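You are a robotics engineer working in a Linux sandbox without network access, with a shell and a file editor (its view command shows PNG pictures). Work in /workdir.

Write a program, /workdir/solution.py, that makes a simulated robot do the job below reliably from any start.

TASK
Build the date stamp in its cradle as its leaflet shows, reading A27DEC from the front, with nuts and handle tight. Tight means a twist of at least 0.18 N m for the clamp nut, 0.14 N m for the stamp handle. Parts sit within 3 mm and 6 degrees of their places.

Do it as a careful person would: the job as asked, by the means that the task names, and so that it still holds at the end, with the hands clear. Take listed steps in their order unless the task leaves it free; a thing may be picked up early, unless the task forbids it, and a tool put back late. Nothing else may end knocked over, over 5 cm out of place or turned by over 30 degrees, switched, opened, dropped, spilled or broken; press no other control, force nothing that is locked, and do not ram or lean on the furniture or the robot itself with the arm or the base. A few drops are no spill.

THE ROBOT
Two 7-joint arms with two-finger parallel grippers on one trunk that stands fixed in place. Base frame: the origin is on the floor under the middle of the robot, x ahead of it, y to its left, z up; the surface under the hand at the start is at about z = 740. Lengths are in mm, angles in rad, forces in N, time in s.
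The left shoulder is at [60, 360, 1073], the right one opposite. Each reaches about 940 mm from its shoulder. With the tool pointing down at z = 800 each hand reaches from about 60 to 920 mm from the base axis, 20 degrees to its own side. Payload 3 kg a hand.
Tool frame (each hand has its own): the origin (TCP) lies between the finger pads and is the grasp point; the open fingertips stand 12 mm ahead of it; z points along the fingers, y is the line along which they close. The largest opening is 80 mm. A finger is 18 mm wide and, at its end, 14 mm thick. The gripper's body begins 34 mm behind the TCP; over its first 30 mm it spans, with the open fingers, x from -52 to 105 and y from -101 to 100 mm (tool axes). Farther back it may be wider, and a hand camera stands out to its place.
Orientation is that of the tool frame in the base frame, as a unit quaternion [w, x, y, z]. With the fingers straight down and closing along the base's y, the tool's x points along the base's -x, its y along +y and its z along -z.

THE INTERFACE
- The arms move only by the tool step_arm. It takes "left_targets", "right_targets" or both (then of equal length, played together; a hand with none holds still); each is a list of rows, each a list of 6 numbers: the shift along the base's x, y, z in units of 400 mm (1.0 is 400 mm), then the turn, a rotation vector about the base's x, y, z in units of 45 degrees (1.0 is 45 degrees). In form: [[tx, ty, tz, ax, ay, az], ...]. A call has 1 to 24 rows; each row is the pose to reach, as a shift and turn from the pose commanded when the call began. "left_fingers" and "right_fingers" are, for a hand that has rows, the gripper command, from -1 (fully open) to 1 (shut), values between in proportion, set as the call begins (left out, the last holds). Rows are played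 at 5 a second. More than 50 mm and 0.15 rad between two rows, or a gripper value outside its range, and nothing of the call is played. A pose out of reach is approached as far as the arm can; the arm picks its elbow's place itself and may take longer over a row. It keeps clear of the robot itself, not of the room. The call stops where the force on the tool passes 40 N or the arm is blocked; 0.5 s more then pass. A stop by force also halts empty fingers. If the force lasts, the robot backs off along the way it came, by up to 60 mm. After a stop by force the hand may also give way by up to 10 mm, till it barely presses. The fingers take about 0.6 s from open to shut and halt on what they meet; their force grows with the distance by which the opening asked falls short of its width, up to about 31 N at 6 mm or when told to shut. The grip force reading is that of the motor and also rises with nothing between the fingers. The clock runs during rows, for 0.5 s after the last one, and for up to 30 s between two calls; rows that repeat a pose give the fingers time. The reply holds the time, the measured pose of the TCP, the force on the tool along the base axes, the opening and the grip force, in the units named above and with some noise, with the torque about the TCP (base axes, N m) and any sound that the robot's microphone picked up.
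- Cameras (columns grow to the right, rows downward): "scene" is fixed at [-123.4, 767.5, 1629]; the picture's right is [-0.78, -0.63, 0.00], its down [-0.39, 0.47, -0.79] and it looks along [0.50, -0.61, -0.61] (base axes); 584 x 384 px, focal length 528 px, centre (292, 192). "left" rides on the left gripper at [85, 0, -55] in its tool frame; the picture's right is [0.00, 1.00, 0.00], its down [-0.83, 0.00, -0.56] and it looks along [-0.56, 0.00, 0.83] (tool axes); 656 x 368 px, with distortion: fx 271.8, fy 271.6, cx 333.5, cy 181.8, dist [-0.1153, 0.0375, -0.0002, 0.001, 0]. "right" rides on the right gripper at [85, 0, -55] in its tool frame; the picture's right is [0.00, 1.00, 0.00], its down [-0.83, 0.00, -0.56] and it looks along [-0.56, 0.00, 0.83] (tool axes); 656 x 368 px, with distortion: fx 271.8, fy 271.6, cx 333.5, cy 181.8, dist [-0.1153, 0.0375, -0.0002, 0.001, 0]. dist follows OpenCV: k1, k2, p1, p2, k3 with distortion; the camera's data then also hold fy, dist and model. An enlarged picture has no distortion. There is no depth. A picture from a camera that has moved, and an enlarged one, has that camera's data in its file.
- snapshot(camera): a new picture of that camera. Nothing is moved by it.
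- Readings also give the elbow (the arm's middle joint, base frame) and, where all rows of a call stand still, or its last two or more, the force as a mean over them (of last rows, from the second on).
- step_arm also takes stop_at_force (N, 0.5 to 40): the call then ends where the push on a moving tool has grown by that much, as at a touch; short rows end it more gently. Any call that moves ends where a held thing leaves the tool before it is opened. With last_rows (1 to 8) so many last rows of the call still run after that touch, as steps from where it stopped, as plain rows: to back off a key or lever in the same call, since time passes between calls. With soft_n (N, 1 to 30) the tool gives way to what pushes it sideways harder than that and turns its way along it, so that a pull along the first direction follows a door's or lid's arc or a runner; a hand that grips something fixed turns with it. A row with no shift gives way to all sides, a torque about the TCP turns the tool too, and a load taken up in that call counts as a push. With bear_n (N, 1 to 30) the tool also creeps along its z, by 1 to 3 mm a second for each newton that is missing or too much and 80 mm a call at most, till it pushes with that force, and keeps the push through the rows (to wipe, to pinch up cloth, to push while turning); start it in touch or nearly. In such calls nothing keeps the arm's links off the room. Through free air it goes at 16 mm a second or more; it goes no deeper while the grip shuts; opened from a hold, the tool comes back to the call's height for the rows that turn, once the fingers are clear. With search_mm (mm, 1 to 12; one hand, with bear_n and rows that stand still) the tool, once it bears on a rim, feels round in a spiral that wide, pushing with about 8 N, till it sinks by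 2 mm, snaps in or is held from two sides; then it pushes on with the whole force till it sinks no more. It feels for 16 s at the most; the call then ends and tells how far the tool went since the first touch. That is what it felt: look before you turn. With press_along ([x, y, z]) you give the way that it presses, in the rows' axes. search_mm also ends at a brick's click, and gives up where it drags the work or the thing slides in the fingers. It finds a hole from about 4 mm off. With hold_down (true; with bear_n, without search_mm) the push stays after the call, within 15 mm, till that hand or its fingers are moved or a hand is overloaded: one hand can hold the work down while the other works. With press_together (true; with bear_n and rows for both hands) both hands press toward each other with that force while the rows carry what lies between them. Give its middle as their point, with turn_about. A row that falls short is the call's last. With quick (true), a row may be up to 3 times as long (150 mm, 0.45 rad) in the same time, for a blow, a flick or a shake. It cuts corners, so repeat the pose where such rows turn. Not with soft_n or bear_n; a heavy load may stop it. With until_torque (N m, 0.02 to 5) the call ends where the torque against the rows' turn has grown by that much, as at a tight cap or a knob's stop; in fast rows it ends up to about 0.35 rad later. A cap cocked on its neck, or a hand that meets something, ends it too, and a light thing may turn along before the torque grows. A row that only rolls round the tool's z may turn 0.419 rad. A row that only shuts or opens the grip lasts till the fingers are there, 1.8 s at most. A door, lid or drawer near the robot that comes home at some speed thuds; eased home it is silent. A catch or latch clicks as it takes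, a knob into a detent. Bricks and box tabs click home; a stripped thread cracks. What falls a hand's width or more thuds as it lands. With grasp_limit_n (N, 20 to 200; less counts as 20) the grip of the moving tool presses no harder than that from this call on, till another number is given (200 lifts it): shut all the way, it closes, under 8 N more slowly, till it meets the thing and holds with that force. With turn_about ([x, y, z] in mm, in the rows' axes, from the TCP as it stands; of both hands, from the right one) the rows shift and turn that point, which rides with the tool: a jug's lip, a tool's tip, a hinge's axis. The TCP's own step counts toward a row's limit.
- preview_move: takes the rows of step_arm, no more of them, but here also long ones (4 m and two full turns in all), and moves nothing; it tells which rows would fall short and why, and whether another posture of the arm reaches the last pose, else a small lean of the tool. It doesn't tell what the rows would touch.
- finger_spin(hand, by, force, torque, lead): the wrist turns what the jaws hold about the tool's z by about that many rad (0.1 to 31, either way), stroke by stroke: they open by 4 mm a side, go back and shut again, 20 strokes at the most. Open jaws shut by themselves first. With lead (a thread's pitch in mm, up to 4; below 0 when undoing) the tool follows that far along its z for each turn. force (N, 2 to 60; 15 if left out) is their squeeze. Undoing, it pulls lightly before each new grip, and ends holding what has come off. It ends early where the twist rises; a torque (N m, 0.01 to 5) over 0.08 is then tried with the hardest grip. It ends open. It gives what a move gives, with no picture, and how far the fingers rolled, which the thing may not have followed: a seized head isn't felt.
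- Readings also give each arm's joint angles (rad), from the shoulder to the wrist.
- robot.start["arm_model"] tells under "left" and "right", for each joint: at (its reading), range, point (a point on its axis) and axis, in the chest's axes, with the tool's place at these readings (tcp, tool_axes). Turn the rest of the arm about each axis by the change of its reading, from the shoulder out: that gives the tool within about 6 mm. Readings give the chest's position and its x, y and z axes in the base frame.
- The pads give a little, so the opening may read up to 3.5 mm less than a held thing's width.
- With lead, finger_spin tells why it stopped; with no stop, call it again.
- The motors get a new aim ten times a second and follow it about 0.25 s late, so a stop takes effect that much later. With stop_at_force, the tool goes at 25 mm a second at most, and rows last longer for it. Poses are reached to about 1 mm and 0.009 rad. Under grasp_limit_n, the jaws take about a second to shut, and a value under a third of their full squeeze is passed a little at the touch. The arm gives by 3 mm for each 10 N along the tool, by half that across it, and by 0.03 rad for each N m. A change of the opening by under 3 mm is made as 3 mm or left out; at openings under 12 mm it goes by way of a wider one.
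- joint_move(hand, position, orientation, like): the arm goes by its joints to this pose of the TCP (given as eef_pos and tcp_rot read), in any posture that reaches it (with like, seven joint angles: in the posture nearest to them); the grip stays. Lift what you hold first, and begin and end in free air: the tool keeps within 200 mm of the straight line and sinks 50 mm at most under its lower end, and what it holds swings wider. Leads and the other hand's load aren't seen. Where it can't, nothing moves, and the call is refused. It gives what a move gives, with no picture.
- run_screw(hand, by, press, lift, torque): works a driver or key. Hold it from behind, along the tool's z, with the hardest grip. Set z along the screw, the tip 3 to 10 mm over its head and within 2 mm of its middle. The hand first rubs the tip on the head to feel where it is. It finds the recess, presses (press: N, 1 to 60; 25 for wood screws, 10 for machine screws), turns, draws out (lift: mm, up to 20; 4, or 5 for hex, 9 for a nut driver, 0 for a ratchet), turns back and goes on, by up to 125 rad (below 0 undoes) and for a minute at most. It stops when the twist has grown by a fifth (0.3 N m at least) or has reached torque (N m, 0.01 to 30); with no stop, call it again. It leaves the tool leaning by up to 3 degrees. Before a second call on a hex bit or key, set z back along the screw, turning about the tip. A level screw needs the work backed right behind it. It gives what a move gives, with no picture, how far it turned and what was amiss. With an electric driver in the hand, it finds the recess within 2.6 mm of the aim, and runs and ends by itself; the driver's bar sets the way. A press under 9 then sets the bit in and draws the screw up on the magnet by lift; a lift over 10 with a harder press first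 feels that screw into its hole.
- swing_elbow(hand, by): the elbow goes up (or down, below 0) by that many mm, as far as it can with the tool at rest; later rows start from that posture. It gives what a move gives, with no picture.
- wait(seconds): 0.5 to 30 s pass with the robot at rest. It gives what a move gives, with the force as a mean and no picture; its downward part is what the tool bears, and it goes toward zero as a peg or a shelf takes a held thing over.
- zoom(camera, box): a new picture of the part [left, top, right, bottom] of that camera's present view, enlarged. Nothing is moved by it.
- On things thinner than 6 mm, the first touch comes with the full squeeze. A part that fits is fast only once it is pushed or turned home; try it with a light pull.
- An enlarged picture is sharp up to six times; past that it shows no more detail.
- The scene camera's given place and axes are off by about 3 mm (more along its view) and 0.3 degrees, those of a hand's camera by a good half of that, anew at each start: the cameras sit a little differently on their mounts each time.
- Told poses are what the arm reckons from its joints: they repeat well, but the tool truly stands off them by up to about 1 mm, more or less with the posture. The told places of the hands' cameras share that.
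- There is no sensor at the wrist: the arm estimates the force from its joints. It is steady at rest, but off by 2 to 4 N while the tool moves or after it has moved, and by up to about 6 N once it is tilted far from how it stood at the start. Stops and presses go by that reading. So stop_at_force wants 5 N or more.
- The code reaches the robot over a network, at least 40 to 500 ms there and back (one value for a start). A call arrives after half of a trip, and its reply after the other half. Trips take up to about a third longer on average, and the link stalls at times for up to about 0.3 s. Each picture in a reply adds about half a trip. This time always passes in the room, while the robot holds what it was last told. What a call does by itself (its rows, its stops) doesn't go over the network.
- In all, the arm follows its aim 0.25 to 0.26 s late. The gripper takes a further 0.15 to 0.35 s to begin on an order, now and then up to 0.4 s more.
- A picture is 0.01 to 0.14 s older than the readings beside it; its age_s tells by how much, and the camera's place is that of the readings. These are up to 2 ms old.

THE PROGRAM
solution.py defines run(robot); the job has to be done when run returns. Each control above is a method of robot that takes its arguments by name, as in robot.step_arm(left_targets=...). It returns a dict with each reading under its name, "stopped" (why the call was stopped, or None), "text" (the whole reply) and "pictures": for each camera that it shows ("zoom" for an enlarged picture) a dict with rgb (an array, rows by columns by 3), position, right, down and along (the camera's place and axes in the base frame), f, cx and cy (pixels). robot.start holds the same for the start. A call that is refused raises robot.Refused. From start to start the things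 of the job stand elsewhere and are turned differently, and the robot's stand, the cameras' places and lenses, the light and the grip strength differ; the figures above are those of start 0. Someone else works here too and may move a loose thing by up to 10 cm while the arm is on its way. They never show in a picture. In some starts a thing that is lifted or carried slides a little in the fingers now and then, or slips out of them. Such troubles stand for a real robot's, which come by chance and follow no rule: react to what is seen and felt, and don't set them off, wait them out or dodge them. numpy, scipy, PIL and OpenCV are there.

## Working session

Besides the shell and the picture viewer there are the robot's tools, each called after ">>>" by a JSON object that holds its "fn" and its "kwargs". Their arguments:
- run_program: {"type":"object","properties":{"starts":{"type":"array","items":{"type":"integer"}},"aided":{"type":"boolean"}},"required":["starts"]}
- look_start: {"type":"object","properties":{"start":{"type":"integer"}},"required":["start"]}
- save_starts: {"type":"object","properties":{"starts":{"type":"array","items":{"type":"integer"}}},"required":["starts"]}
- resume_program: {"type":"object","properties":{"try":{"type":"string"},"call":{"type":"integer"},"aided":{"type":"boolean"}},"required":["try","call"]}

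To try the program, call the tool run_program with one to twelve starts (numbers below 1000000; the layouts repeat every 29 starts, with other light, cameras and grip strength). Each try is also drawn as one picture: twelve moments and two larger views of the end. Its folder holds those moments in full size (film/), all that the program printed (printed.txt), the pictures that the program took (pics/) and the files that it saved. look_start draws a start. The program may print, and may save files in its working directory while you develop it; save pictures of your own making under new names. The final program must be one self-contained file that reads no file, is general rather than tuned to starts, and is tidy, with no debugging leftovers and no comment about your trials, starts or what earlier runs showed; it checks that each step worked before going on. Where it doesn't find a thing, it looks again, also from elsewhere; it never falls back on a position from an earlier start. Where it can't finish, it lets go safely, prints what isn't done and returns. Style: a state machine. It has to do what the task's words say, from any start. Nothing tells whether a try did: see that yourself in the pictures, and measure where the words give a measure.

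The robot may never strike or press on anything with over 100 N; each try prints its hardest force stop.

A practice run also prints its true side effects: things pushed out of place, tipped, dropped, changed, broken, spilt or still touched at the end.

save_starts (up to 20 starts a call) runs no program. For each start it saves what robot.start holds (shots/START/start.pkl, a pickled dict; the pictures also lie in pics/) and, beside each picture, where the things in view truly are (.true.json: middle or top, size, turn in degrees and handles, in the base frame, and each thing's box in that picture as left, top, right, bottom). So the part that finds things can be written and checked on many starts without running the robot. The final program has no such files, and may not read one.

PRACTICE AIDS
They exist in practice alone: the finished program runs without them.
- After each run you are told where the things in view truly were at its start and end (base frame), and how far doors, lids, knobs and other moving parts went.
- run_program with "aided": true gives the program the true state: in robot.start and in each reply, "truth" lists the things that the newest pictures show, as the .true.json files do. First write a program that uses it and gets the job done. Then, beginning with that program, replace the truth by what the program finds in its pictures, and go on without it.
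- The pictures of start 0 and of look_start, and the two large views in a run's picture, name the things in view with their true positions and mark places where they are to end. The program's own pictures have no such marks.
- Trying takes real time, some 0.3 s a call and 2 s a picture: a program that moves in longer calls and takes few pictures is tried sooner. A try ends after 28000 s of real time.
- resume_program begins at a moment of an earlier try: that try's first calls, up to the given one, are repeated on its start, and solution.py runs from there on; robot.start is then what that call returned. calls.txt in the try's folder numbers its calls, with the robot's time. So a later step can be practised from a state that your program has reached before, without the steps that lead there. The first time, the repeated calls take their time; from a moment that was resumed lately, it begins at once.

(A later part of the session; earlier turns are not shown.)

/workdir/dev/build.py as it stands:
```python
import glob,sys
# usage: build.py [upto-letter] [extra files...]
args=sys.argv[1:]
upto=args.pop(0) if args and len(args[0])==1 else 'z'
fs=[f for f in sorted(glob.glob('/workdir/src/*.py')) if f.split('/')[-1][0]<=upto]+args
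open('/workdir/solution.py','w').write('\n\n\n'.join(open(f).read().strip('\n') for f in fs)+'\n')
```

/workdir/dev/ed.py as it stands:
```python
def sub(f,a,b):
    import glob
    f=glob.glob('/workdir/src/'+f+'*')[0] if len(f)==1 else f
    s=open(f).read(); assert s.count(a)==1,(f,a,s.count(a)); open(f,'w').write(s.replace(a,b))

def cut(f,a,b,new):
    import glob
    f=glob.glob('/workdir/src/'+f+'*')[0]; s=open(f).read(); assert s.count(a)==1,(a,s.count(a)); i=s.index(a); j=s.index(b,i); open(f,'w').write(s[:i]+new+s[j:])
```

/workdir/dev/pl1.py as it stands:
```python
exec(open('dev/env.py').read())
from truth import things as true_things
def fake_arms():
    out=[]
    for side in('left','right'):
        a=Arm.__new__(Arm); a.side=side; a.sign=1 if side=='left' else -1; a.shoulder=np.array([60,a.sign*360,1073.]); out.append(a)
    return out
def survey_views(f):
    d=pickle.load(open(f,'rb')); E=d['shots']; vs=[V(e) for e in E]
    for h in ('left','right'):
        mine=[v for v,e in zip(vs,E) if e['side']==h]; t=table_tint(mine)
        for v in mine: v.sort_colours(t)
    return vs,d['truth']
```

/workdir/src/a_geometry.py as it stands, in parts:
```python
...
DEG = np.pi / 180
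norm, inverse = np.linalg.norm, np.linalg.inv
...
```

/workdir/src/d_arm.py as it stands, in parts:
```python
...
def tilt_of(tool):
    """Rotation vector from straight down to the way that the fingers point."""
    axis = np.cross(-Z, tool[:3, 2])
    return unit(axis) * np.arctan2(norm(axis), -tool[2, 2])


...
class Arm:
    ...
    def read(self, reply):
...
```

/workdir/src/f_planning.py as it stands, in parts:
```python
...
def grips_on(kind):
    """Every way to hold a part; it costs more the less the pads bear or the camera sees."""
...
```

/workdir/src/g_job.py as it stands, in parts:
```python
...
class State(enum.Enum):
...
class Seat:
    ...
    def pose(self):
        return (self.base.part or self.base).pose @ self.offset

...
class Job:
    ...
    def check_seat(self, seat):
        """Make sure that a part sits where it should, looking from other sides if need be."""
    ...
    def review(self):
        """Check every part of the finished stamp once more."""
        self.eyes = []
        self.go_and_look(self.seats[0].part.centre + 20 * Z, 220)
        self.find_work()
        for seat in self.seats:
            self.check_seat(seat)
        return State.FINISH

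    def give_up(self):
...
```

```bash
cd /workdir && cat src/d_arm.py && cat dev/pl2.py && cat dev/dbg.py && cat dev/ev.sh
```

```text
# ---------------------------------------------------------------------------
# An arm with its gripper and its camera
# ---------------------------------------------------------------------------

DOWN = turn(Y * np.pi)
MOUNT = shift(85, 0, -55) @ turn(-Y * np.arcsin(0.5625)) @ turn(Z * np.pi / 2)
WIDE_FRAME = (70, 0, 586, 290)   # the part of a hand's picture that the gripper leaves free
ROW_UNITS = np.repeat([400, 45 * DEG], 3)
WIDEST = 80.0
UPPER_ARM, FOREARM, FOREARM_CRANK = 326.6, 392.7, 12.1 * DEG
WRIST_OFFSET, TOOL_LENGTH = 88.0, 207.0
ROLL_MIDDLE = -45 * DEG          # middle of the last joint's range


def tool_pose(position, yaw=0.0, tilt=(0, 0, 0)):
    return shift(position) @ turn(tilt) @ turn(Z * yaw) @ DOWN


def tilt_of(tool):
    """Rotation vector from straight down to the way that the fingers point."""
    axis = np.cross(-Z, tool[:3, 2])
    return unit(axis) * np.arctan2(norm(axis), -tool[2, 2])


def ramp(value, easy, limit):
    """A cost that is 0 on the easy side, rises to 1 at the limit and is infinite past it."""
    share = np.maximum((value - easy) / (limit - easy), 0)
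    return np.where(share > 1, np.inf, share ** 2)


class Arm:
    def __init__(self, robot, side):
        self.robot, self.side = robot, side
        self.sign = 1 if side == 'left' else -1
        chest = shift(robot.start['chest position'])
        chest[:3, :3] = np.transpose(robot.start['chest axes'])
        self.shoulder = apply(chest, robot.start['arm_model'][side]['point'][0])
        self.home = tool_pose((380, self.sign * 370, 1100))
        self.lens = robot.snapshot(camera=side)['pictures'][side]
        self.mount, self.table_tint = MOUNT, None
        self.read(robot.start)

    def read(self, reply):
        def reading(name):
            return np.array(reply[f'{self.side}_{name}'], float)

        self.tool = shift(reading('eef_pos'))
        self.tool[:3, :3] = Rotation.from_quat(np.roll(reading('tcp_rot'), -1)).as_matrix()
        self.joints = reading('joint angles')
        self.opening = float(reading('grip_width'))
        return reply

    def posture(self, tools):
        """With the elbow up: the arm's stretch, the wrist's downward bend and its roll."""
        x, z = tools[..., :3, 0], tools[..., :3, 2]
        hub = tools[..., :3, 3] - TOOL_LENGTH * z - self.shoulder
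        forearm = unit(hub)
        for _ in range(4):
            out = unit(forearm - z * dot(forearm, z)[..., None])
            wrist = hub - WRIST_OFFSET * out
            stretch = norm(wrist, axis=-1, keepdims=True)
            cosine = (FOREARM ** 2 + stretch ** 2 - UPPER_ARM ** 2) / (2 * FOREARM * stretch)
            dip = np.arccos(np.minimum(cosine, 1)) + FOREARM_CRANK - np.arcsin(unit(wrist)[..., 2:])
            ahead = unit(wrist * [1, 1, 0])
            forearm = ahead * np.cos(dip) - Z * np.sin(dip)
        bend = np.arcsin(np.clip(-dot(z, ahead * np.sin(dip) + Z * np.cos(dip)), -1, 1))
        roll = self.sign * np.arctan2(dot(x, np.cross(z, out)), -dot(x, out))
        return stretch[..., 0], bend, ROLL_MIDDLE + wrap(roll - ROLL_MIDDLE)

    def strain(self, tools, slack=0.0):
        """How near tool poses are to the arm's limits; infinite for those out of reach."""
        stretch, bend, roll = self.posture(tools)
        return (1.5 * ramp(stretch - slack, 650, 710) + ramp(stretch + slack, 380, 300)
                + ramp(bend / DEG + slack, 18, -4)
                + ramp(abs(roll - ROLL_MIDDLE) / DEG - slack, 100, 150)
                + ramp(self.sign * tools[..., 1, 3] + slack, -150, -230))

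    def coordinates(self, tool, roll=ROLL_MIDDLE):
        """Position, tilt and yaw of a tool pose; the yaw is the one nearest to a wrist angle."""
        position, tilt = tool[:3, 3], tilt_of(tool)
        near = heading(position - self.shoulder)
        near += self.sign * (roll - self.posture(tool_pose(position, near, tilt))[2])
        return np.r_[position, tilt, near + wrap(heading(-(turn(-tilt) @ tool)[:3, 0]) - near)]

    def path(self, waypoints, step=40.0, angle=0.13):
        """Evenly spaced poses through the waypoints, turning the way that the wrist allows."""
        poses, a = [], self.coordinates(self.tool, self.joints[6])
        for waypoint in waypoints:
            b = self.coordinates(waypoint)
            if abs(wrap(b[6] - a[6])) < 0.3 and norm(b[:2] - a[:2]) < 20:
                b[6] = a[6] + wrap(b[6] - a[6])
            count = int(np.ceil(max(norm(b[:3] - a[:3]) / step, norm(b[3:] - a[3:]) / angle, 1)))
            poses += [tool_pose(c[:3], c[6], c[3:6]) for c in np.linspace(a, b, count + 1)[1:]]
            poses.append(waypoint)
            a = b
        return poses

    def rows(self, poses):
        rows = [(step_between(self.tool, pose) / ROW_UNITS).tolist() for pose in poses]
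        return {f'{self.side}_targets': rows}

    def play(self, poses, opening=None, **options):
        """Go through poses, a row each; returns why the arm was stopped, or None."""
        if opening is not None:
            options[f'{self.side}_fingers'] = float(np.clip(1 - 2 * opening / WIDEST, -1, 1))
        for first in range(0, len(poses), 23):
            part = poses[first:first + 23]
            stopped = self.read(self.robot.step_arm(**self.rows(part), **options))['stopped']
            miss = step_between(part[-1], self.tool)
            if stopped or norm(miss[:3]) > 8 or norm(miss[3:]) > 0.06:
                return stopped or 'the arm fell short'
        return None

    def move(self, *waypoints, step=40.0, **options):
        return self.play(self.path(waypoints, step), **options)

    def swing_to(self, target):
        """Go through free air in stages by the joints, which keeps the elbow up and off the walls."""
        for tool in self.path([target], step=200, angle=0.8)[:-1]:
            like = self.joints * [0, 1, 0, 1, 0, 1, 0] + [0.1, 0, -0.1, 0, 0, 0, 0]
            like[0] -= self.sign * heading(apply(tool, -TOOL_LENGTH * Z) - self.shoulder)
            like[6] = self.posture(tool)[2]
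            orientation = np.roll(Rotation.from_matrix(tool[:3, :3]).as_quat(), 1)
            if self.strain(tool, slack=4) == np.inf:
                stopped = self.move(tool)
            else:
                stopped = self.read(self.robot.joint_move(
                    hand=self.side, position=tool[:3, 3].tolist(), orientation=orientation.tolist(),
                    like=like.tolist()))['stopped']
            if stopped:
                return stopped
        return None

    def set_fingers(self, opening):
        self.play([self.tool] * 5, opening, grasp_limit_n=100)

    def zoom(self, frame):
        picture = self.robot.zoom(camera=self.side, box=[int(v) for v in frame])['pictures']['zoom']
        return View(picture, self.tool @ self.mount, fingers_at(self.tool, self.opening))

    def look_around(self):
        return self.zoom(WIDE_FRAME).sort_colours(self.table_tint)

    def look_at(self, points):
        """An enlarged view that just takes in the points."""
        lens = self.lens
        local = apply(inverse(self.tool @ self.mount), points)
        flat = np.clip(local[:, :2] / np.maximum(local[:, 2:], 20), -1.4, 1.4)
        r2 = (flat ** 2).sum(1, keepdims=True)
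        uv = flat * (1 + lens['dist'][0] * r2 + lens['dist'][1] * r2 ** 2) * lens['f']
        size = np.array(lens['rgb'].shape[1::-1])
        uv = np.clip(uv + (lens['cx'], lens['cy']), 0, size)
        half = size / 2 * np.clip((np.ptp(uv, axis=0) / size).max(), 1 / 6, 1)
        middle = np.clip((uv.min(0) + uv.max(0)) / 2, half, size - half)
        return self.zoom(np.r_[middle - half, middle + half])

    def calibrate(self):
        """Find how the camera sits on the gripper from pictures of the two open fingers."""
        fingers = [pose for _, pose in fingers_at(np.eye(4), self.opening)]
        pieces = [(apply(pose, p), colour) for pose in fingers for p, colour in FINGER.pieces]
        views = [self.look_at(apply(self.tool @ pose, box((-14, 14), (-4, 28), (-24, 16))))
                 for pose in fingers]
        for view in views:
            view.blockers = []
        eye = shift(self.mount[:3, 3])
        pair = Shape([(apply(inverse(eye), p), colour) for p, colour in pieces], spacing=0.6)
        seen, score = fit(pair, self.tool @ eye, views, freedom((2.5, 2.5, 2.5), (0.2, 0.2, 0.2)))
        if score > 0.5:
            self.mount = eye @ inverse(seen) @ self.tool @ self.mount
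        return score > 0.5
exec(open('dev/pl1.py').read())
def true_world(s):
    w=World(); T=true_things(s)
    cs=[]
    for t in T:
        off={'letter holder':(4,264),'figure holder':(-116,264),'cover rest':(-36,-271)}.get(t['name'])
        if off and ((np.subtract(t['centre'][:2],off)-(586,-74))%50==0).all(): cs.append(np.subtract(t['centre'][:2],off))
    c=np.median(cs,0) if s!=22 else np.array([586,-24]); w.table=np.array([[c[0]-243,c[1]-566],[c[0]+415,c[1]+566]]).astype(int)
    w.things=[Thing(CRADLE_KIND,shift(*c,740)@turn(-Z*np.pi/2)),Thing(LEAFLET_KIND,shift(c[0]+175,c[1]+20,740)@turn(-Z*np.pi/2))]
    for t in T:
        n=t['name']; g=GL.get(n[:-5])
        kind=TYPE_KINDS[GLYPHS[g][0]] if g else KINDS[2] if n=='letter holder' else KINDS[3] if n=='figure holder' else next(k for k in KINDS if n.endswith(k.name))
        ax=X if kind is COVER_KIND and t['tilt']>8 else Y
        th=Thing(kind,shift(t['centre'])@turn(Z*t['yaw']*DEG)@turn(ax*t['tilt']*DEG)@shift(-kind.shape.middle)); th.glyph=g
        if kind is HANDLE_KIND and t['tilt']>45: th.pose=shift(*t['centre'][:2],740)@turn(Z*(t['yaw']+HY)*DEG)@kind.rests[1]
        th.settle(th.centre+Z); w.things.append(th)
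    return w
HY=0
def run(s,show=True):
    w=true_world(s); P=Planner(w,fake_arms()); F=w.things[0].pose@shift(0,0,POCKET_Z); out=[]; t0=time.time(); n=0
    cover=w.all_of(COVER_KIND)[0]; todo=[]
    loc=apply(inverse(w.things[0].pose)@cover.pose,COVER.points)
    if (abs(loc[:,:2])<(110,42)).all(1).any(): todo.append(('x',cover,None))
    ghosts=[Thing(FRAME_KIND,F),Thing(COVER_KIND,F@shift(0,0,28)),Thing(NUT_KIND,F@shift(73,0,35)),Thing(NUT_KIND,F@shift(-73,0,35))]
    todo+=[('x'+(t.glyph or t.kind.name[0]),t,None) for t in w.things if t.kind.name in('type','nut','handle') and (t.glyph or 'A') in TEXT and norm(t.centre-F[:3,3])<220 and P.hemmed_in(t,ghosts)]
    todo+=[('F',w.all_of(FRAME_KIND)[0],F)]+[(g,next(t for t in w.things if t.glyph==g),F@shift((i-2.5)*SLOT_PITCH,0,TYPE_Z)) for i,g in enumerate(TEXT) if any(t.glyph==g for t in w.things)]+[('c',cover,F@shift(0,0,COVER_Z))]
    todo+=[('n',t,F@shift(x,0,35)) for t,x in zip(w.all_of(NUT_KIND),(-73,73))]+[('h',w.all_of(HANDLE_KIND)[0],F@shift(0,0,35))]
    for name,part,goal in todo:
        txt=name+':'
        for i in range(5):
            c=P.carry(part,goal); n+=1
            if c is None: txt+='NONE!%s%s'%(part.centre[:2].round(),P.holding(Relief(w,part),part.kind,[part.pose,part.pose if goal is None else goal],grips_on(part.kind))[0].min((1,2))); break
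            part.pose=c.start; c2=P.carry(part,goal,(c.arm,c.grip)); c=c2
            a,b=[round(norm(tilt_of(p@c.grip.pose))/DEG) for p in(c.start,c.end)]
            txt+=c.arm.side[0].upper()+('%d/%d'%(a,b) if a or b else '')+('s' if c.grip.width in(6,16) else '')
            part.pose=c.end
            if c.final or goal is None: break
        else: txt+='LOOP!'
        out.append(txt)
    print(s,F[:2,3].round(),n,'%.0fs'%(time.time()-t0),' '.join(out),flush=True)
if __name__=='__main__':
    for s in map(int,sys.argv[1:]): run(s)
import pickle,time as _t,traceback as _tb
np.set_printoptions(suppress=True,precision=2,linewidth=200)
_K=np.array([1,1,1,57.3,57.3,57.3]); _F=open('trace.txt','w'); _N=[0]; _CL=[0]; _J=[None]; _TR={}
def _log(*a): print(*a,file=_F,flush=True)
def _desc(T): return np.r_[T[:3,3],heading(T[:3,0])/DEG,np.arccos(np.clip(T[2,2],-1,1))/DEG].round(1)
def _wrap(cls,name,after=None,before=None):
    f=getattr(cls,name)
    def g(self,*a,**k):
        b=before(self,*a,**k) if before else None
        r=f(self,*a,**k)
        if after: after(self,r,b,*a,**k)
        return r
    setattr(cls,name,g)
def _read(self,r,b,reply):
    _CL[0]=reply.get('clock',0)
    ex=[l for l in reply.get('text','').split('\n') if l and not l.startswith(('left','right','chest','clock')) and 'stop_at_force' not in l and 'push on the tool' not in l]
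    ex=[l for l in ex if not l.startswith(('stops so far','hardest press')) and 'as much as was asked' not in l and not l.startswith('joint')]
    el=reply.get(self.side+'_elbow'); gf=reply.get(self.side+'_grasp_force'); self.gf=gf
    if el[1]<-410 or abs(self.joints[2])>.6: _log('      ELBOW',self.side,el,self.joints,self.tool[:3,3])
    if ex and _CL[0]>0: _log('      R',' | '.join(ex)[:260],'open',self.opening)
_wrap(Arm,'read',_read)
def _zoom(self,frame):
    r=self.robot.zoom(camera=self.side, box=[int(v) for v in frame]); picture=r['pictures']['zoom']; j=_J[0]
    _N[0]+=1
    pickle.dump(dict(side=self.side,c=picture,tool=self.tool,mount=self.mount,opening=self.opening,tint=self.table_tint,truth=r.get('truth'),table=j and j.world.table,
        things=j and [(KINDS.index(t.kind),t.pose,t.glyph,t.fixed,t is j.part) for t in j.world.things]),open('v%03d.pkl'%_N[0],'wb'))
    return View(picture, self.tool @ self.mount, fingers_at(self.tool, self.opening))
Arm.zoom=_zoom
_fit=fit; _Q=[0]
def fit(shape,pose,views,free):
    p,s=_fit(shape,pose,views,free)
    if not _Q[0]: _log('    v%d'%_N[0],next((k.name for k in KINDS if k.shape is shape),'?'),step_between(pose,p)*_K,round(s,2))
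    return p,s
def _q(self,*a,**k): _Q[0]+=1; return list(self.things)
def _study(self,r,b,*a):
    _Q[0]-=1
    for t in b:
        if t not in self.things: _log('    v%d gone'%_N[0],t.kind.name,t.glyph,_desc(t.pose))
    for t in self.things:
        if t not in b: _log('    v%d new'%_N[0],t.kind.name,t.glyph,_desc(t.pose),round(t.score,2))
_wrap(World,'study',_study,_q)
def _loc(self,r,b,t,*a): _Q[0]-=1; _log('    v%d locate'%_N[0],r,t.kind.name,t.glyph,_desc(t.pose),round(t.score,2))
_wrap(World,'locate',_loc,_q)
_wrap(Planner,'carry',lambda s,c,b,*a,**k:_log('    plan',c and (c.arm.side,c.grip.width,'lean',round(norm(tilt_of(c.grip.pose))/DEG,1),str(c.grip.pose[:3,3]),'tilts',[round(norm(tilt_of(p@c.grip.pose))/DEG) for p in(c.start,c.end)],str(_desc(c.end)),bool(c.final)),'%.0fs'%(_t.process_time()-b)),lambda *a,**k:_t.process_time())
_wrap(Job,'feel_to',lambda s,r,b,T:_log('    feel',step_between(T,s.arm.tool)*_K))
_wrap(Job,'seen_on',lambda s,r,b,seat,*a:_log('    seat',seat.name,r,step_between(seat.pose,seat.part.pose)[:3]))
_fh=fit_held
def fit_held(t,tool,v):
    _Q[0]+=1; p,s=_fh(t,tool,v); _Q[0]-=1
    _log('    v%d held'%_N[0],t.kind.name,step_between(np.eye(4),inverse(tool)@p@inverse(t.pose)@tool)*_K,round(s,2)); return p,s
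_wrap(Arm,'set_fingers',lambda s,r,b,o:o==0 and _log('    shut',s.opening,s.gf))
def _state(name):
    f=getattr(Job,name)
    def g(self):
        _J[0]=self
        if name!='choose': _log('%.0f'%_CL[0],name.upper(),self.step.verb,self.step.seat.name,self.arm.side,self.step.tries)
        try: return f(self)
        except Setback as e: _log('  !!',e,'open',self.arm.opening,_desc(self.arm.tool)); raise
        except Exception: _log(_tb.format_exc()); raise
    setattr(Job,name,g)
for _s in State: _state(_s.name.lower())
#!/bin/bash
# notable events of runs
for d in /workdir/runs/$1*; do echo "== $(basename $d) $(tail -1 $d/trace.txt | cut -c1-60)"; grep -n -E '!!|ELBOW|  R |False|Error|SURVEY|SEARCH' $d/trace.txt | grep -v "rolled\|SURVEY fit type frame right 0" | cut -c1-${3:-150} | head -${2:-12}; done
```

```bash
cd /workdir && cat src/e_world.py; ls; ls runs 2>/dev/null | tail -5
```

```text
# ---------------------------------------------------------------------------
# What lies on the table, and how it is found in pictures
# ---------------------------------------------------------------------------

class Kind:
    """A sort of thing: its shape, how many there are and the ways that it can lie."""

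    def __init__(self, name, shape, colour, count=1, tips=(), symmetry=2):
        self.name, self.shape, self.colour = name, shape, colour
        self.count, self.symmetry = count, symmetry
        self.rests = [self.laid(turn(tip * DEG)) for tip in (np.zeros(3), *tips)]
        self.solid = np.vstack([points for points, paint in shape.pieces if paint != 'vague'])
        self.centre = (self.solid.min(0) + self.solid.max(0)) / 2
        self.least_shown = 0.4 if shape is LEAFLET else 0.8
        self.radius = norm(self.solid - self.centre, axis=1).max()

    def laid(self, lying):
        """The pose in which it touches z = 0 in some attitude, its middle over the origin."""
        centre = apply(lying, Z * self.shape.middle[2])
        return shift(*-centre[:2], -apply(lying, self.shape.corners)[:, 2].min()) @ lying

    def attitudes(self):
        """Every way that it can lie, at every yaw that looks different."""
        for rest in self.rests:
            span = 2 * np.pi / (self.symmetry if abs(rest[2, 2]) > 0.99 else 1)
            for yaw in np.linspace(0, span, int(span * min(self.radius, 80) / 5) + 1, endpoint=False):
                yield turn(Z * yaw) @ rest


LEAFLET_KIND = Kind('leaflet', LEAFLET, 'print', symmetry=1)
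CRADLE_KIND = Kind('cradle', CRADLE, 'green')
FRAME_KIND = Kind('frame', FRAME, 'white', tips=[90 * X])
COVER_KIND = Kind('cover', COVER, 'clear')
NUT_KIND = Kind('nut', NUT, 'black', 2, [90 * Y, 180 * Y], symmetry=12)
HANDLE_KIND = Kind('handle', HANDLE, 'red', 1, [83.7 * Y, 180 * Y], symmetry=12)
TYPE_KINDS = {colour: Kind('type', shape, colour, sum(c == colour for c, _ in GLYPHS.values()),
                           [90 * Y, 90 * X, 180 * Y]) for colour, shape in TYPES.items()}
KINDS = [LEAFLET_KIND, CRADLE_KIND, *[Kind('holder', shape, 'wood') for shape in HOLDERS],
         Kind('rest', REST, 'wood'), FRAME_KIND, HANDLE_KIND, *TYPE_KINDS.values(), NUT_KIND,
         COVER_KIND]


class Thing:
    def __init__(self, kind, pose, score=0.0):
        self.kind, self.shape, self.pose, self.score = kind, kind.shape, pose, score
        self.glyph, self.legibility = None, 0.0
        self.fixed = kind in (LEAFLET_KIND, CRADLE_KIND)

    @property
    def centre(self):
        return apply(self.pose, self.kind.centre)

    @property
    def corners(self):
        return apply(self.pose, self.shape.corners)

    def surroundings(self, margin):
        return apply(self.pose, self.shape.bounds(margin))

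    def settle(self, eye):
        """Slide it along the line of sight onto the table, if it is nearly there."""
        gap = self.corners[:, 2].min() - TABLE_Z
        if gap < 3.5:
            sight = eye - self.centre
            self.pose = shift(-gap / sight[2] * sight) @ self.pose

    def coverage(self, view, paint):
        """How much of its silhouette shows its colour."""
        own = self.shape.colours[view.draw(self.shape, self.pose)] == self.kind.colour
        return paint[self.kind.colour][own].sum() / max(own.sum(), 1)

    def read_glyph(self, view):
        """Read a type's character, and turn its pose so that the character is upright."""
        flat = np.dstack(np.meshgrid(np.linspace(-6.75, 6.75, 28), np.linspace(9.75, -9.75, 40), [0]))
        faces = ((shift(0, 0, TYPE_HEIGHT), 1.0), (shift(0, -12, 24.7) @ turn(X * np.pi / 2), 0.64))
        self.glyph, self.legibility = None, 0.0
        for pose, (face, size) in itertools.product((self.pose, self.pose @ turn(Z * np.pi)), faces):
            face = pose @ face
            if unit(view.eye - face[:3, 3]) @ face[:3, 2] < 0.2:
                continue
            patch = sample(view.light, view.project(apply(face, flat * size))).sum(2)
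            patch = -patch if self.kind.colour == 'white' else patch
            for glyph, picture in GLYPH_PICTURES.items():
                match = cv2.matchTemplate(patch, picture[2:-2, 1:-1], cv2.TM_CCOEFF_NORMED).max()
                if GLYPHS[glyph][0] == self.kind.colour and match > max(self.legibility, 0.6):
                    self.glyph, self.legibility, self.pose = glyph, float(match), pose


def table_tint(views):
    """The table's colour in one camera's views: the commonest among the bluer ones."""
    tints = np.vstack([view.tints[::6, ::6].reshape(-1, 3) for view in views])
    tint = np.median(tints[tints[:, 0] < np.percentile(tints[:, 0], 35)], axis=0)
    for _ in range(3):
        tint = np.median(tints[norm(tints[:, :2] - tint[:2], axis=1) < 0.1], axis=0)
    return tint


def proposals(kind, view, paint, spot, reach):
    """Poses on the table near a spot, each with how well it covers its colours; best first."""
    pitch = 1 + kind.radius / 40
    margin, half = int(reach / pitch), int((1.15 * kind.radius + 18) / pitch)
    height = view.eye[2] - spot[2]
    above = Camera(shift(view.eye) @ DOWN, height / pitch, (0, 0), (2 * half + 1,) * 2)
    above.centre = half - above.project(spot)
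    window = Camera(above.pose, above.f, above.centre + margin, above.size + 2 * margin)
    uv = view.project(window.on_level(window.grid(), spot[2]))
    colours = [colour for colour in paint if colour in kind.shape.colours]
    evidence = np.dstack([sample(paint[colour], uv, cv2.BORDER_CONSTANT) for colour in colours])
    owns = kind.shape.colours[:, None] == np.array(colours)
    found = []
    for lying in kind.attitudes():
        centre = apply(lying, kind.centre)
        level = TABLE_Z + centre[2]
        pose = shift(above.on_level((half, half), level) - centre) @ lying
        drawn = above.draw(kind.shape, pose)
        inner = np.float32(owns[drawn])
        rim = cv2.dilate(inner.max(2), np.ones((7, 7))) * (drawn < 0)
        template = inner / max(inner.sum(), 1) - 0.6 * rim[..., None] / max(rim.sum(), 1)
        _, score, _, at = cv2.minMaxLoc(cv2.matchTemplate(evidence, template, cv2.TM_CCORR))
        found.append((score, shift(window.on_level(np.add(at, half), level) - centre) @ lying))
    return sorted(found, key=lambda proposal: -proposal[0])


def likely_poses(kind, view, paint, spot, reach):
    """The few clearly different poses that a patch of colour suggests."""
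    found = proposals(kind, view, paint, spot, reach)
    least = max(0.25 if kind is COVER_KIND else 0.42, found[0][0] - 0.12)
    if found[0][0] <= least:
        return []
    poses = [next(pose for _, pose in found if pose[2, 2] > 0.99)]
    for score, pose in found:
        if score > least and all(norm(turn_between(pose, other)) > 0.5 for other in poses):
            poses.append(pose)
    return poses[:6]


def bare_share(thing, views):
    """How much of an opaque thing's silhouettes shows bare table."""
    bare = [view.paint['table'][view.draw(thing.shape, thing.pose) >= 0] for view in views]
    return 0 if thing.kind is COVER_KIND else np.concatenate(bare + [[0]]).mean()


def best_fit(kind, guesses, views):
    """The thing that the views bear out best, starting from rough poses."""
    things = []
    for guess in guesses:
        slack = 1.2 + kind.radius / 40
        sight = np.r_[unit(views[0].eye - apply(guess, kind.centre)), 0, 0, 0]
        free = np.vstack([freedom((slack, slack, 0), (0, 0, 2 + 70 / kind.radius)), 3 * sight])
        starts = [guess]
        if kind is COVER_KIND:
            free = np.vstack([free, 6 * sight, freedom((0, 0, 0), (8, 4, 0), guess)])
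            starts = [moved(guess, 8 * sight) @ turn(X * roll * DEG) for roll in (0, -20, 20)]
        for start in starts:
            thing = Thing(kind, *fit(kind.shape, start, views, free))
            if kind.name == 'type':
                thing.read_glyph(views[0])
            things.append(thing)
    return max(things, key=merit, default=None)


def fit_held(thing, tool, view):
    """Pose and support of a thing in the fingers; it has slid only if that fits clearly better."""
    found = []
    for angle, play in ((0, 1), (0, 5), (-14, 5), (14, 5), (-28, 5), (28, 5)):
        start = tool @ turn(Y * angle * DEG) @ inverse(tool) @ thing.pose
        free = freedom((play, 0.4, play), np.multiply(play, (0.2, 1.5, 0.4)), tool,
                       start[:3, 3] - tool[:3, 3])
        pose, score = fit(thing.shape, start, [view], free)
        doubt = 0.01 * play + 0.1 * norm(turn_between(thing.pose, pose))
        found.append((score - doubt, pose, score))
    return max(found, key=lambda one: one[0])[1:]


def merit(thing):
    sunk = max(0, TABLE_Z - 2.5 - thing.corners[:, 2].min())
    return thing.score + 0.25 * thing.legibility + 0.08 * thing.pose[2, 2] - 0.02 * sunk


class World:
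    def __init__(self):
        self.things = []
        self.table = None

    def all_of(self, kind):
        return [thing for thing in self.things if thing.kind is kind]

    def map_table(self, views):
        """Find the table's edges from where its colour shows."""
        xs, ys = np.arange(200, 1200, 4), np.arange(-800, 800, 4)
        cells = np.dstack(np.meshgrid(xs, ys, [TABLE_Z]))
        bare = np.max([sample(view.paint['table'], view.project(cells), cv2.BORDER_CONSTANT)
                       for view in views], axis=0)
        spans = [line[filled > 0.35 * filled.max()] for line, filled in
                 ((xs, bare.sum(0)), (ys, bare.sum(1)))]
        self.table = np.transpose([(span[0], span[-1]) for span in spans])

    def inland(self, points):
        """How far points lie inside the table's edge."""
        return np.minimum(points[..., :2] - self.table[0], self.table[1] - points[..., :2]).min(-1)

    def among(self, view, thing):
        """The view with everything opaque but this thing in the way."""
        return view.behind((other.shape, other.pose) for other in self.things
                           if other is not thing and other.kind is not COVER_KIND)

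    def is_gone(self, thing, view):
        """Whether a view has a thing's place in plain sight, and its colour is not there."""
        if thing.fixed or thing.kind is COVER_KIND:
            return False
        if not self.among(view, thing).shows(apply(thing.pose, thing.shape.bounds(-2)), 12).all():
            return False
        return thing.coverage(view, view.paint) < 0.4

    def study(self, views):
        """Forget what has gone from its place, and look for whatever is missing."""
        self.things = [thing for thing in self.things
                       if not any(self.is_gone(thing, view) for view in views)]
        if len(self.things) == sum(kind.count for kind in KINDS):
            return
        paints = [self.unexplained(view) for view in views]
        for kind in KINDS:
            if len(self.all_of(kind)) == kind.count:
                continue
            found = [(thing, view, paint, thing.coverage(view, paint))
                     for view, paint in zip(views, paints)
                     for thing in self.candidates(kind, view, paint)
                     if bare_share(thing, views) < (0.12 if kind is LEAFLET_KIND else 0.6)]
            found.sort(key=lambda one: -merit(one[0]) - 0.7 * one[3])
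            for thing, view, paint, coverage in found:
                known = self.all_of(kind)
                if (len(known) < kind.count and thing.coverage(view, paint) > 0.7 * coverage
                        and all(norm(thing.centre - other.centre) > 15 for other in known)):
                    thing.settle(view.eye)
                    self.things.append(thing)
                    self.explain(thing, views, paints)

    def locate(self, thing, wide, close):
        """Measure a thing afresh from nearby, however it may lie; False if it isn't there."""
        kind = thing.kind
        guesses = likely_poses(kind, wide, self.unexplained(wide, thing), thing.centre, 15)
        found = best_fit(kind, [thing.pose] + guesses, [self.among(close, thing)])
        if found.score < 0.35:
            return False
        thing.pose, thing.score, thing.glyph = found.pose, found.score, found.glyph
        return True

    def unexplained(self, view, but=None):
        """A view's colour masks without the room, the fingers and the known things but one."""
        inland = self.inland(view.on_level(view.grid()[::4, ::4], TABLE_Z))
        inland = cv2.resize(np.float32(inland), tuple(view.size))
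        free = np.all([view.draw(*blocker) < 0 for blocker in view.blockers], axis=0)
        paint = {colour: mask * (free & (inland > 2)) for colour, mask in view.paint.items()}
        for thing in self.things:
            if thing is not but:
                self.explain(thing, [view], [paint])
        return paint

    @staticmethod
    def explain(thing, views, paints):
        """Rub out of the masks what a known thing accounts for."""
        for view, paint in zip(views, paints):
            covered = cv2.dilate(np.uint8(view.draw(thing.shape, thing.pose) >= 0), np.ones((5, 5)))
            bears_others = thing.kind.colour in ('wood', 'green', 'clear')
            for colour in [thing.kind.colour] if bears_others else paint:
                paint[colour] *= 1 - covered

    def candidates(self, kind, view, paint):
        """Things of a kind that the patches of its colour may be."""
        scale = view.scale(view.on_level(view.size / 2, TABLE_Z))
        width = int(scale * np.clip(kind.radius / 4, 12, 40))
        patches = cv2.blur(paint[kind.colour], (width, width))
        for _ in range(kind.count + 4):
            _, fill, _, at = cv2.minMaxLoc(patches)
            if fill < 0.4:
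                return
            spot = view.on_level(at, TABLE_Z + 15)
            cv2.circle(patches, at, int(0.8 * kind.radius * view.scale(spot)), 0, -1)
            guesses = [pose for pose in likely_poses(kind, view, paint, spot, 0.9 * kind.radius)
                       if view.shows(apply(pose, kind.solid)).mean() > kind.least_shown]
            thing = best_fit(kind, guesses, [self.among(view, None)])
            if thing and thing.score > 0.3:
                patches[view.draw(thing.shape, thing.pose) >= 0] = 0
                yield thing


dev
pics
runs
shots
solution.py
src
start0
024_start2
024_start8
025_start2
026_start2
027_start2
```

```bash
cd /workdir && cat > /tmp/e.py <<'EOF'
exec(open('dev/ed.py').read())
sub('g', '''        """Check every part of the finished stamp once more."""''', '''        """Check once more that the frame is in its cradle, and that nuts and handle are down."""''')
sub('g', '''        for seat in self.seats:
            self.check_seat(seat)
        return State.FINISH''', '''        for seat in self.seats:
            if seat.pitch:
                self.check_seat(seat)
        return State.FINISH''')
EOF
python3 /tmp/e.py; python3 dev/build.py dev/dbg.py; (OMP_NUM_THREADS=1 timeout 550 python3 dev/pl2.py 8 0 1 2 3 4 5 6 7 9 10 11 12 13 14 > /tmp/a.txt 2>&1 & OMP_NUM_THREADS=1 timeout 550 python3 dev/pl2.py 15 16 17 18 19 20 21 22 23 24 25 26 27 28 > /tmp/b.txt 2>&1; wait); cat /tmp/a.txt /tmp/b.txt
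```

```text
8 [736.  26.] 15 41s F:NONE![ 862. -148.][ inf 0.07] A:Ls 2:L 7:L20/20sL D:L E:L C:L10/10R c:L n:R20/20L n:R h:R34/50L
0 [636. -74.] 12 22s F:R A:L 2:R 7:R D:L E:L C:R c:R7/0 n:R n:R h:R34/50R
1 [736. -24.] 17 33s x:R xn:R10/10 F:R A:L 2:L 7:RsR D:LsR E:L10/10R C:LR c:R n:L n:R h:R
2 [636. -24.] 13 52s F:R A:R 2:L 7:L D:L E:L C:L c:R n:R n:R h:R4/4R44/40L
3 [686. -24.] 17 48s x2:L20/20s xE:R20/20 F:R A:LsR 2:R 7:L D:L20/20R E:R C:RsR c:R6/0 n:R n:R h:R34/50L
4 [686. -74.] 14 33s x:R x7:R10/10s F:R A:L 2:R 7:R D:R E:R C:L c:R n:R n:R h:R36/50R
5 [736.  26.] 15 25s xA:L20/20 F:L A:RsL 2:L 7:L D:L E:L C:L10/10R c:R7/10 n:R10/10L n:R h:R
6 [636. -24.] 14 28s F:R A:L30/30sL 2:L 7:L D:LsR E:L C:R c:R5/0 n:R n:R h:R44/40L
7 [686. -74.] 14 23s F:R A:R 2:L 7:RsR D:R E:R C:LsR c:R28/0s n:R n:R h:R20/20R
9 [636. -74.] 14 51s F:R10/10 A:L 2:LR 7:L D:R E:L C:L c:L n:R n:R h:R15/4L44/40L
10 [636. -74.] 15 52s x:L F:R A:LsR 2:L 7:L D:L E:R C:R c:L n:R n:R h:R6/6R44/40L
11 [686. -24.] 14 33s x7:L20/20s F:R A:R 2:L 7:R D:LsR E:L C:R c:R2/0 n:R n:R h:R36/50L
12 [636. -24.] 13 22s x7:Ls F:R A:L 2:R 7:R D:L E:L C:LsR c:L n:R n:R h:R
13 [686. -74.] 15 29s x:R xE:R30/30s F:R A:L20/20R 2:LsR 7:R D:R E:R C:R c:R n:R n:R h:R
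14 [636. -74.] 16 41s xE:Ls F:R A:R 2:L 7:R D:RsR E:LsR C:R c:R n:R n:R20/20R h:R34/50L
15 [636. -74.] 12 27s F:R A:L 2:L 7:R D:L E:L C:R c:R n:R n:R h:R34/50L
16 [736. -24.] 16 38s x:R7/0s F:R A:L 2:L20/20sL 7:LsR D:R E:L C:LsR c:R n:R n:R h:R34/50R
17 [586. -24.] 18 55s x:R16/0s F:L A:RsR 2:L 7:R D:RsR E:L C:LsR c:R n:R20/20L n:R h:R16/16R44/40L
18 [636. -74.] 14 51s F:R A:L 2:L 7:L50/40L D:L E:R C:L10/10R c:L n:R n:R h:R36/50R
19 [736. -24.] 16 52s xA:L20/20 F:R A:L 2:L 7:RsR D:R E:L C:LsR c:Rs n:R n:R h:R22/16R44/40R
20 [686. -74.] 15 33s x:R F:R A:L 2:L 7:L20/20R D:LsR E:R C:R c:R n:R n:R h:R44/40R
21 [736. -24.] 17 37s x:R11/0s xA:L30/30s xn:R20/20 F:R A:L 2:L 7:R D:R E:RsR C:LsR c:R n:R n:R h:R44/40R
22 [586. -24.] 13 31s F:R10/10 A:L20/20sL 2:L 7:L D:L E:L C:R c:R24/0s n:R n:R h:R44/40L
23 [686. -74.] 14 27s x7:Rs F:R A:L 2:R 7:R D:L30/30sR C:L c:R n:R30/30L n:R10/10R h:R
24 [686. -74.] 14 41s x7:R20/20 xC:Rs F:R A:L 2:L 7:R D:L E:R C:R c:R7/0 n:R n:R h:R36/50R
25 [736.  26.] 17 53s x:NONE![ 714. -157.][0. 0.] xn:R20/20 F:L A:L 2:L 7:LsL D:L E:R C:L c:R10/10 n:RL n:R h:R16/16R44/40L
26 [686. -24.] 14 44s x7:R10/10 F:R A:L 2:L 7:R D:L E:L C:L c:R21/0s n:R n:R h:R22/16R44/40L
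27 [736. -74.] 17 43s x:R5/0 xD:R10/10 F:R A:R 2:R 7:L30/30sR D:R E:LsR C:L10/10sR c:R n:R n:R h:R34/50R
```

```bash
cd /workdir && cat src/b_models.py | sed -n 1,143p; cat > /tmp/t.py <<'EOF'
import sys; sys.argv=sys.argv[:1]
__name__='x'
exec(open('dev/pl2.py').read())
g=grips_on(FRAME_KIND)
for k in g: print(k.width, round(norm(tilt_of(k.pose))/DEG), k.pose[:3,3].round(1), round(k.cost,2), end=' | ')
EOF
python3 /tmp/t.py
```

```text
# ---------------------------------------------------------------------------
# The parts. Each one's origin is the middle of its underside, with z up;
# x runs along the stamp from left to right as it is read.
# ---------------------------------------------------------------------------

TEXT = 'A27DEC'
TABLE_Z = 740.0
SLOT_PITCH = 19.5
STUD_X = 73.0
POCKET_Z = 20.0      # underside of the frame, over the underside of the cradle
TYPE_Z = -4.0        # underside of a set type, over the underside of the frame
TYPE_HEIGHT = 32.0
FRAME_HEIGHT = 16.0
FRAME_STUD_TOP = 44.0
COVER_Z = TYPE_Z + TYPE_HEIGHT
COVER_THICKNESS = 7.0
COVER_STUD_TOP = 17.0
NUT_HEIGHT = 18.0
NUT_Z = 36.0         # underside of a tight nut, over the underside of the frame
HANDLE_Z = 8.3       # underside of the tight handle, over the underside of the cover

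# Colour of each type, and the strokes of the character on its top.
GLYPHS = {
    'A': ('red', [[(-5.2, -6), (0, 6), (5.2, -6)], [(-3, -1.9), (3, -1.9)]]),
    'B': ('red', [[(-3.6, 0), (1, 0), (3.4, -1.6), (3.4, -4.2), (1, -5.6), (-3.6, -5.6),
                   (-3.6, 5.7), (0.5, 5.7), (2.3, 4.3), (2.3, 1.8), (0.5, 0)]]),
    '2': ('white', [[(-3, 4.5), (-1, 5.7), (1.2, 4.8), (2.2, 2.5), (1.2, -0.5), (-2.6, -5.6),
                     (3.4, -5.6)]]),
    '3': ('white', [[(-2.4, 5.2), (0, 5.8), (2.2, 4.3), (2, 2), (-0.5, 0), (2.3, -1.6),
                     (2.1, -4.3), (-0.3, -5.6), (-2.6, -4.8)]]),
    '4': ('white', [[(2, -5.6), (2, 5.7), (-3.4, -1.4), (3.7, -1.4)]]),
    '7': ('white', [[(-3.6, 5.8), (2.6, 5.8), (-2.3, -5.3)]]),
    'C': ('blue', [[(5, 4.8), (2, 5.8), (-1.5, 5.2), (-4.2, 2.7), (-4.9, 0), (-4.2, -2.7),
                    (-1.5, -5.2), (2, -5.8), (5, -4.8)]]),
    'D': ('blue', [[(-5, 5.7), (0, 5.7), (3.5, 4), (5, 0), (3.5, -4), (0, -5.7), (-5, -5.7),
                    (-5, 5.7)]]),
    'E': ('blue', [[(3, 5.7), (-2.9, 5.7), (-2.9, -5.7), (3, -5.7)], [(-2.9, 0), (2.8, 0)]]),
}


def cradle_shape():
    def wall(xs, ys, top_xs, top_ys):
        return np.vstack([box(xs, ys, (9, 24.5)), box(top_xs, top_ys, (30,))]), 'green'

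    pieces = [(box((-114, 114), (-41.5, 41.5), (0, 11.4)), 'green')]
    for s in (-1, 1):
        xs = (s * 64, s * 86.4)
        pieces.append((box(xs, (-20.4, 20.4), (9, POCKET_Z)), 'green'))
        pieces.append(wall((s * 86.4, s * 93.9), (-27, 27), (s * 88.4, s * 93.9), (-27, 27)))
        for t in (-1, 1):
            pieces.append(wall(xs, (t * 20.4, t * 27), xs, (t * 22.4, t * 27)))
            pieces.append((lathe([(3.5, 9), (3.5, 13.2)], 12, s * 106, t * 33), 'stud'))
    return Shape(pieces, spacing=2.0)


def frame_shape():
    def bar(xs, ys, top_xs, top_ys):
        return np.vstack([box(xs, ys, (0, 13.5)), box(top_xs, top_ys, (FRAME_HEIGHT,))]), 'white'

    pieces, inner = [], (-12.4, 12.4)
    for s in (-1, 1):
        pieces.append(bar((-86, 86), (s * 12.4, s * 20), (-86, 86), (s * 13.2, s * 20)))
        pieces.append(bar((s * 57.2, s * 86), inner, (s * 57.9, s * 86), inner))
        pieces.append((lathe([(4, 15), (4, 43), (3, FRAME_STUD_TOP)], 16, s * STUD_X), 'stud'))
    for x in np.arange(-2, 3) * SLOT_PITCH:
        pieces.append(bar((x - 1.25, x + 1.25), inner, (x - 0.65, x + 0.65), inner))
    return Shape(pieces)


def type_shape(colour):
    body = [box((x - 8, 8 - x), (y - 12, 12 - y), (7.85 + z, 32 - z))
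            for x, y, z in 0.4 * (1 - np.eye(3))]
    return Shape([(np.vstack(body), colour), (box((-7.1, 7.1), (-8.75, 8.75), (1.1, 7.85)), 'rubber'),
                  (box((-5, 5), (-6.5, 6.5), (0, 1.1)), 'vague')], spacing=0.9)


def nut_shape():
    rim = apply(turn(Z * 15 * DEG), lathe([(13.5, 6), (13.5, NUT_HEIGHT)], 12))
    return Shape([(rim, 'black'), (lathe([(8, 0), (8, 6)]), 'black')],
                 [ring(4.3, NUT_HEIGHT), ring(4.3, 0)], spacing=0.9)


def handle_shape():
    return Shape([(lathe([(11.4, 0), (11.4, 12)]), 'brass'),
                  (lathe([(10.4, 12), (7.7, 23)]), 'red'),
                  (lathe([(7.7, 23), (8.7, 36)]), 'red'),
                  (lathe([(8.7, 36), (16.85, 48), (16.85, 65.5), (8.7, 72)]), 'red')],
                 [ring(4, 0)], spacing=1.4)


def cover_shape():
    return Shape([(box((-86, 86), (-18, 18), (0, COVER_THICKNESS)), 'clear'),
                  (lathe([(3, COVER_THICKNESS), (3, 16.4), (2.4, COVER_STUD_TOP)], 16), 'stud')],
                 [ring(4.8, COVER_THICKNESS, 16, x) for x in (-STUD_X, STUD_X)])


def rest_shape():
    bars = [box((s * 45, s * 55), (-26, 26), (0, 12)) for s in (-1, 1)]
    return Shape([(points, 'wood') for points in bars + [box((-45, 45), (-5, 5), (0, 5))]])


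def leaflet_shape():
    """The leaflet on its stand, with its origin in the middle of its lower edge."""
    def wedge(*corners):
        return np.array([(x, y, z) for x in (-210, 210) for y, z in corners], float)

    return Shape([(wedge((0, 0), (28, 50), (28, 0)), 'print'),
                  (wedge((28, 0), (28, 50), (148, 265), (193, 0)), 'vague')], spacing=6)


def glyph_picture(strokes):
    """A character drawn on 14 x 20 mm, at 2 px per mm."""
    canvas = np.zeros((200, 140), np.uint8)
    lines = [np.int32(np.multiply(stroke, (10, -10)) + (70, 100)) for stroke in strokes]
    cv2.polylines(canvas, lines, False, 255, 27)
    return cv2.resize(canvas, (28, 40), interpolation=cv2.INTER_AREA).astype(np.float32)


def finger_shape():
    """A finger in tool axes, its pad's face at y = 0."""
    def tip(ys):
        return np.vstack([box((-8.62, 8.62), ys, (-6.2, 8.42)), box((-6.5, 6.5), ys, (11.02,))])

    shank = np.vstack([box((-8.62, 8.62), (8.13, 15.7), (-6.2,)),
                       box((-10.74, 10.74), (16.44, 24.15), (-22,))])
    return Shape([(tip((-0.3, 3)), 'vague'), (tip((3, 9.45)), 'black'),
                  (tip((9.45, 14.4)), 'white'), (shank, 'white'),
                  (box((-11.5, 11.5), (12, 28), (-40, -21)), 'vague')], spacing=0.6)


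CRADLE, FRAME, COVER = cradle_shape(), frame_shape(), cover_shape()
COVER_STUD = Shape(COVER.pieces[1:], spacing=0.4)
NUT, HANDLE, FINGER = nut_shape(), handle_shape(), finger_shape()
REST, LEAFLET = rest_shape(), leaflet_shape()
HOLDERS = [Shape([(box((-x, x), (-28, 28), (0, 18)), 'wood')], spacing=3) for x in (100, 80)]
TYPES = {colour: type_shape(colour) for colour in ('red', 'white', 'blue')}
GLYPH_PICTURES = {glyph: glyph_picture(strokes) for glyph, (_, strokes) in GLYPHS.items()}


def fingers_at(tool, opening):
    return [(FINGER, tool @ turn(Z * a) @ shift(0, opening / 2, 0)) for a in (0, np.pi)]


40 0 [0. 0. 8.] 0.17 | 40 0 [-0.  0.  6.] 0.15 | 40 0 [-0.  0.  4.] 0.16 | 40 0 [-0.  0.  2.] 0.18 | 40 0 [-0.  0.  0.] 0.21 | 40 0 [-0.  0. -2.] 0.26 | 40 0 [-0.  0. -4.] 0.34 | 40 0 [-0.  0. -6.] 0.47 | 40 170 [0. 0. 8.] 0.17 | 40 170 [-0.3  0.   6. ] 0.15 | 40 170 [-0.7  0.   4.1] 0.16 | 40 170 [-1.   0.   2.1] 0.18 | 40 170 [-1.4  0.   0.1] 0.21 | 40 170 [-1.7  0.  -1.8] 0.26 | 40 170 [-2.1  0.  -3.8] 0.33 | 40 170 [-2.4  0.  -5.8] 0.46 | 40 160 [0. 0. 8.] 0.16 | 40 160 [-0.7  0.   6.1] 0.15 | 40 160 [-1.4  0.   4.2] 0.16 | 40 160 [-2.1  0.   2.4] 0.17 | 40 160 [-2.7  0.   0.5] 0.2 | 40 160 [-3.4  0.  -1.4] 0.25 | 40 160 [-4.1  0.  -3.3] 0.31 | 40 160 [-4.8  0.  -5.2] 0.43 | 40 150 [0. 0. 8.] 0.16 | 40 150 [-1.   0.   6.3] 0.15 | 40 150 [-2.   0.   4.5] 0.16 | 40 150 [-3.   0.   2.8] 0.17 | 40 150 [-4.   0.   1.1] 0.19 | 40 150 [-5.   0.  -0.7] 0.23 | 40 150 [-6.   0.  -2.4] 0.28 | 40 150 [-7.   0.  -4.1] 0.37 | 40 140 [-7.7  0.  -1.2] 0.25 | 40 140 [-9.   0.  -2.7] 0.32 | 40 30 [-7.   0.  20.1] 0.37 | 40 20 [0. 0. 8.] 0.16 | 40 20 [-0.7  0.   9.9] 0.15 | 40 20 [-1.4  0.  11.8] 0.16 | 40 20 [-2.1  0.  13.6] 0.17 | 40 20 [-2.7  0.  15.5] 0.2 | 40 20 [-3.4  0.  17.4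] 0.25 | 40 20 [-4.1  0.  19.3] 0.31 | 40 20 [-4.8  0.  21.2] 0.43 | 40 10 [0. 0. 8.] 0.17 | 40 10 [-0.3  0.  10. ] 0.15 | 40 10 [-0.7  0.  11.9] 0.16 | 40 10 [-1.   0.  13.9] 0.18 | 40 10 [-1.4  0.  15.9] 0.21 | 40 10 [-2.1  0.  19.8] 0.33 | 40 10 [-2.4  0.  21.8] 0.46 | 40 0 [0. 0. 8.] 0.17 | 40 0 [ 0.  0. 10.] 0.15 | 40 0 [ 0.  0. 12.] 0.16 | 40 0 [ 0.  0. 14.] 0.18 | 40 0 [ 0.  0. 16.] 0.21 | 40 0 [ 0.  0. 18.] 0.26 | 40 0 [ 0.  0. 20.] 0.34 | 40 0 [ 0.  0. 22.] 0.47 | 40 10 [0. 0. 8.] 0.17 | 40 10 [ 0.3  0.  10. ] 0.15 | 40 10 [ 0.7  0.  11.9] 0.16 | 40 10 [ 1.   0.  13.9] 0.18 | 40 10 [ 1.4  0.  15.9] 0.21 | 40 10 [ 1.7  0.  17.8] 0.26 | 40 10 [ 2.1  0.  19.8] 0.33 | 40 10 [ 2.4  0.  21.8] 0.46 | 40 20 [0. 0. 8.] 0.16 | 40 20 [0.7 0.  9.9] 0.15 | 40 20 [ 1.4  0.  11.8] 0.16 | 40 20 [ 2.1  0.  13.6] 0.17 | 40 20 [ 2.7  0.  15.5] 0.2 | 40 20 [ 3.4  0.  17.4] 0.25 | 40 20 [ 4.1  0.  19.3] 0.31 | 40 20 [ 4.8  0.  21.2] 0.43 | 40 30 [0. 0. 8.] 0.16 | 40 30 [ 3.   0.  13.2] 0.17 | 40 30 [ 4.   0.  14.9] 0.19 | 40 30 [ 5.   0.  16.7] 0.23 | 40 30 [ 7.   0.  20.1] 0.37 | 40 40 [ 7.7  0.  17.2] 0.25 | 40 40 [ 9.   0.  18.7] 0.32 | 40 150 [ 6.   0.  -2.4] 0.28 | 40 150 [ 7.   0.  -4.1] 0.37 | 40 160 [0. 0. 8.] 0.16 | 40 160 [0.7 0.  6.1] 0.15 | 40 160 [1.4 0.  4.2] 0.16 | 40 160 [2.1 0.  2.4] 0.17 | 40 160 [2.7 0.  0.5] 0.2 | 40 160 [ 3.4  0.  -1.4] 0.25 | 40 160 [ 4.1  0.  -3.3] 0.31 | 40 160 [ 4.8  0.  -5.2] 0.43 | 40 170 [0. 0. 8.] 0.17 | 40 170 [0.3 0.  6. ] 0.15 | 40 170 [0.7 0.  4.1] 0.16 | 40 170 [1.  0.  2.1] 0.18 | 40 170 [1.4 0.  0.1] 0.21 | 40 170 [ 1.7  0.  -1.8] 0.26 | 40 170 [ 2.1  0.  -3.8] 0.33 | 40 170 [ 2.4  0.  -5.8] 0.46 | 41.5 0 [-0. -0.  4.] 1.66 | 41.5 0 [-0. -0.  2.] 1.68 | 41.5 0 [-0. -0.  0.] 1.71 | 41.5 0 [-0. -0. -2.] 1.76 | 41.5 0 [-0. -0. -4.] 1.84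 | 41.5 0 [-0. -0. -6.] 1.97 | 41.5 170 [-0.  -1.   2.1] 1.68 | 41.5 170 [-0.  -1.4  0.1] 1.71 | 41.5 170 [-0.  -1.7 -1.8] 1.76 | 41.5 170 [-0.  -2.1 -3.8] 1.83 | 41.5 170 [-0.  -2.4 -5.8] 1.96 | 41.5 10 [-0.  -1.  13.9] 1.68 | 41.5 10 [-0.  -1.4 15.9] 1.71 | 41.5 10 [-0.  -1.7 17.8] 1.76 | 41.5 10 [-0.  -2.1 19.8] 1.83 | 41.5 10 [-0.  -2.4 21.8] 1.96 | 41.5 0 [ 0.  0. 12.] 1.66 | 41.5 0 [ 0.  0. 14.] 1.68 | 41.5 0 [ 0.  0. 16.] 1.71 | 41.5 0 [ 0.  0. 18.] 1.76 | 41.5 0 [ 0.  0. 20.] 1.84 | 41.5 0 [ 0.  0. 22.] 1.97 | 41.5 10 [ 0.   1.  13.9] 1.68 | 41.5 10 [ 0.   1.4 15.9] 1.71 | 41.5 10 [ 0.   1.7 17.8] 1.76 | 41.5 10 [ 0.   2.1 19.8] 1.83 | 41.5 10 [ 0.   2.4 21.8] 1.96 | 41.5 170 [0.  1.  2.1] 1.68 | 41.5 170 [0.  1.4 0.1] 1.71 | 41.5 170 [ 0.   1.7 -1.8] 1.76 | 41.5 170 [ 0.   2.1 -3.8] 1.83 | 41.5 170 [ 0.   2.4 -5.8] 1.96 | 
```

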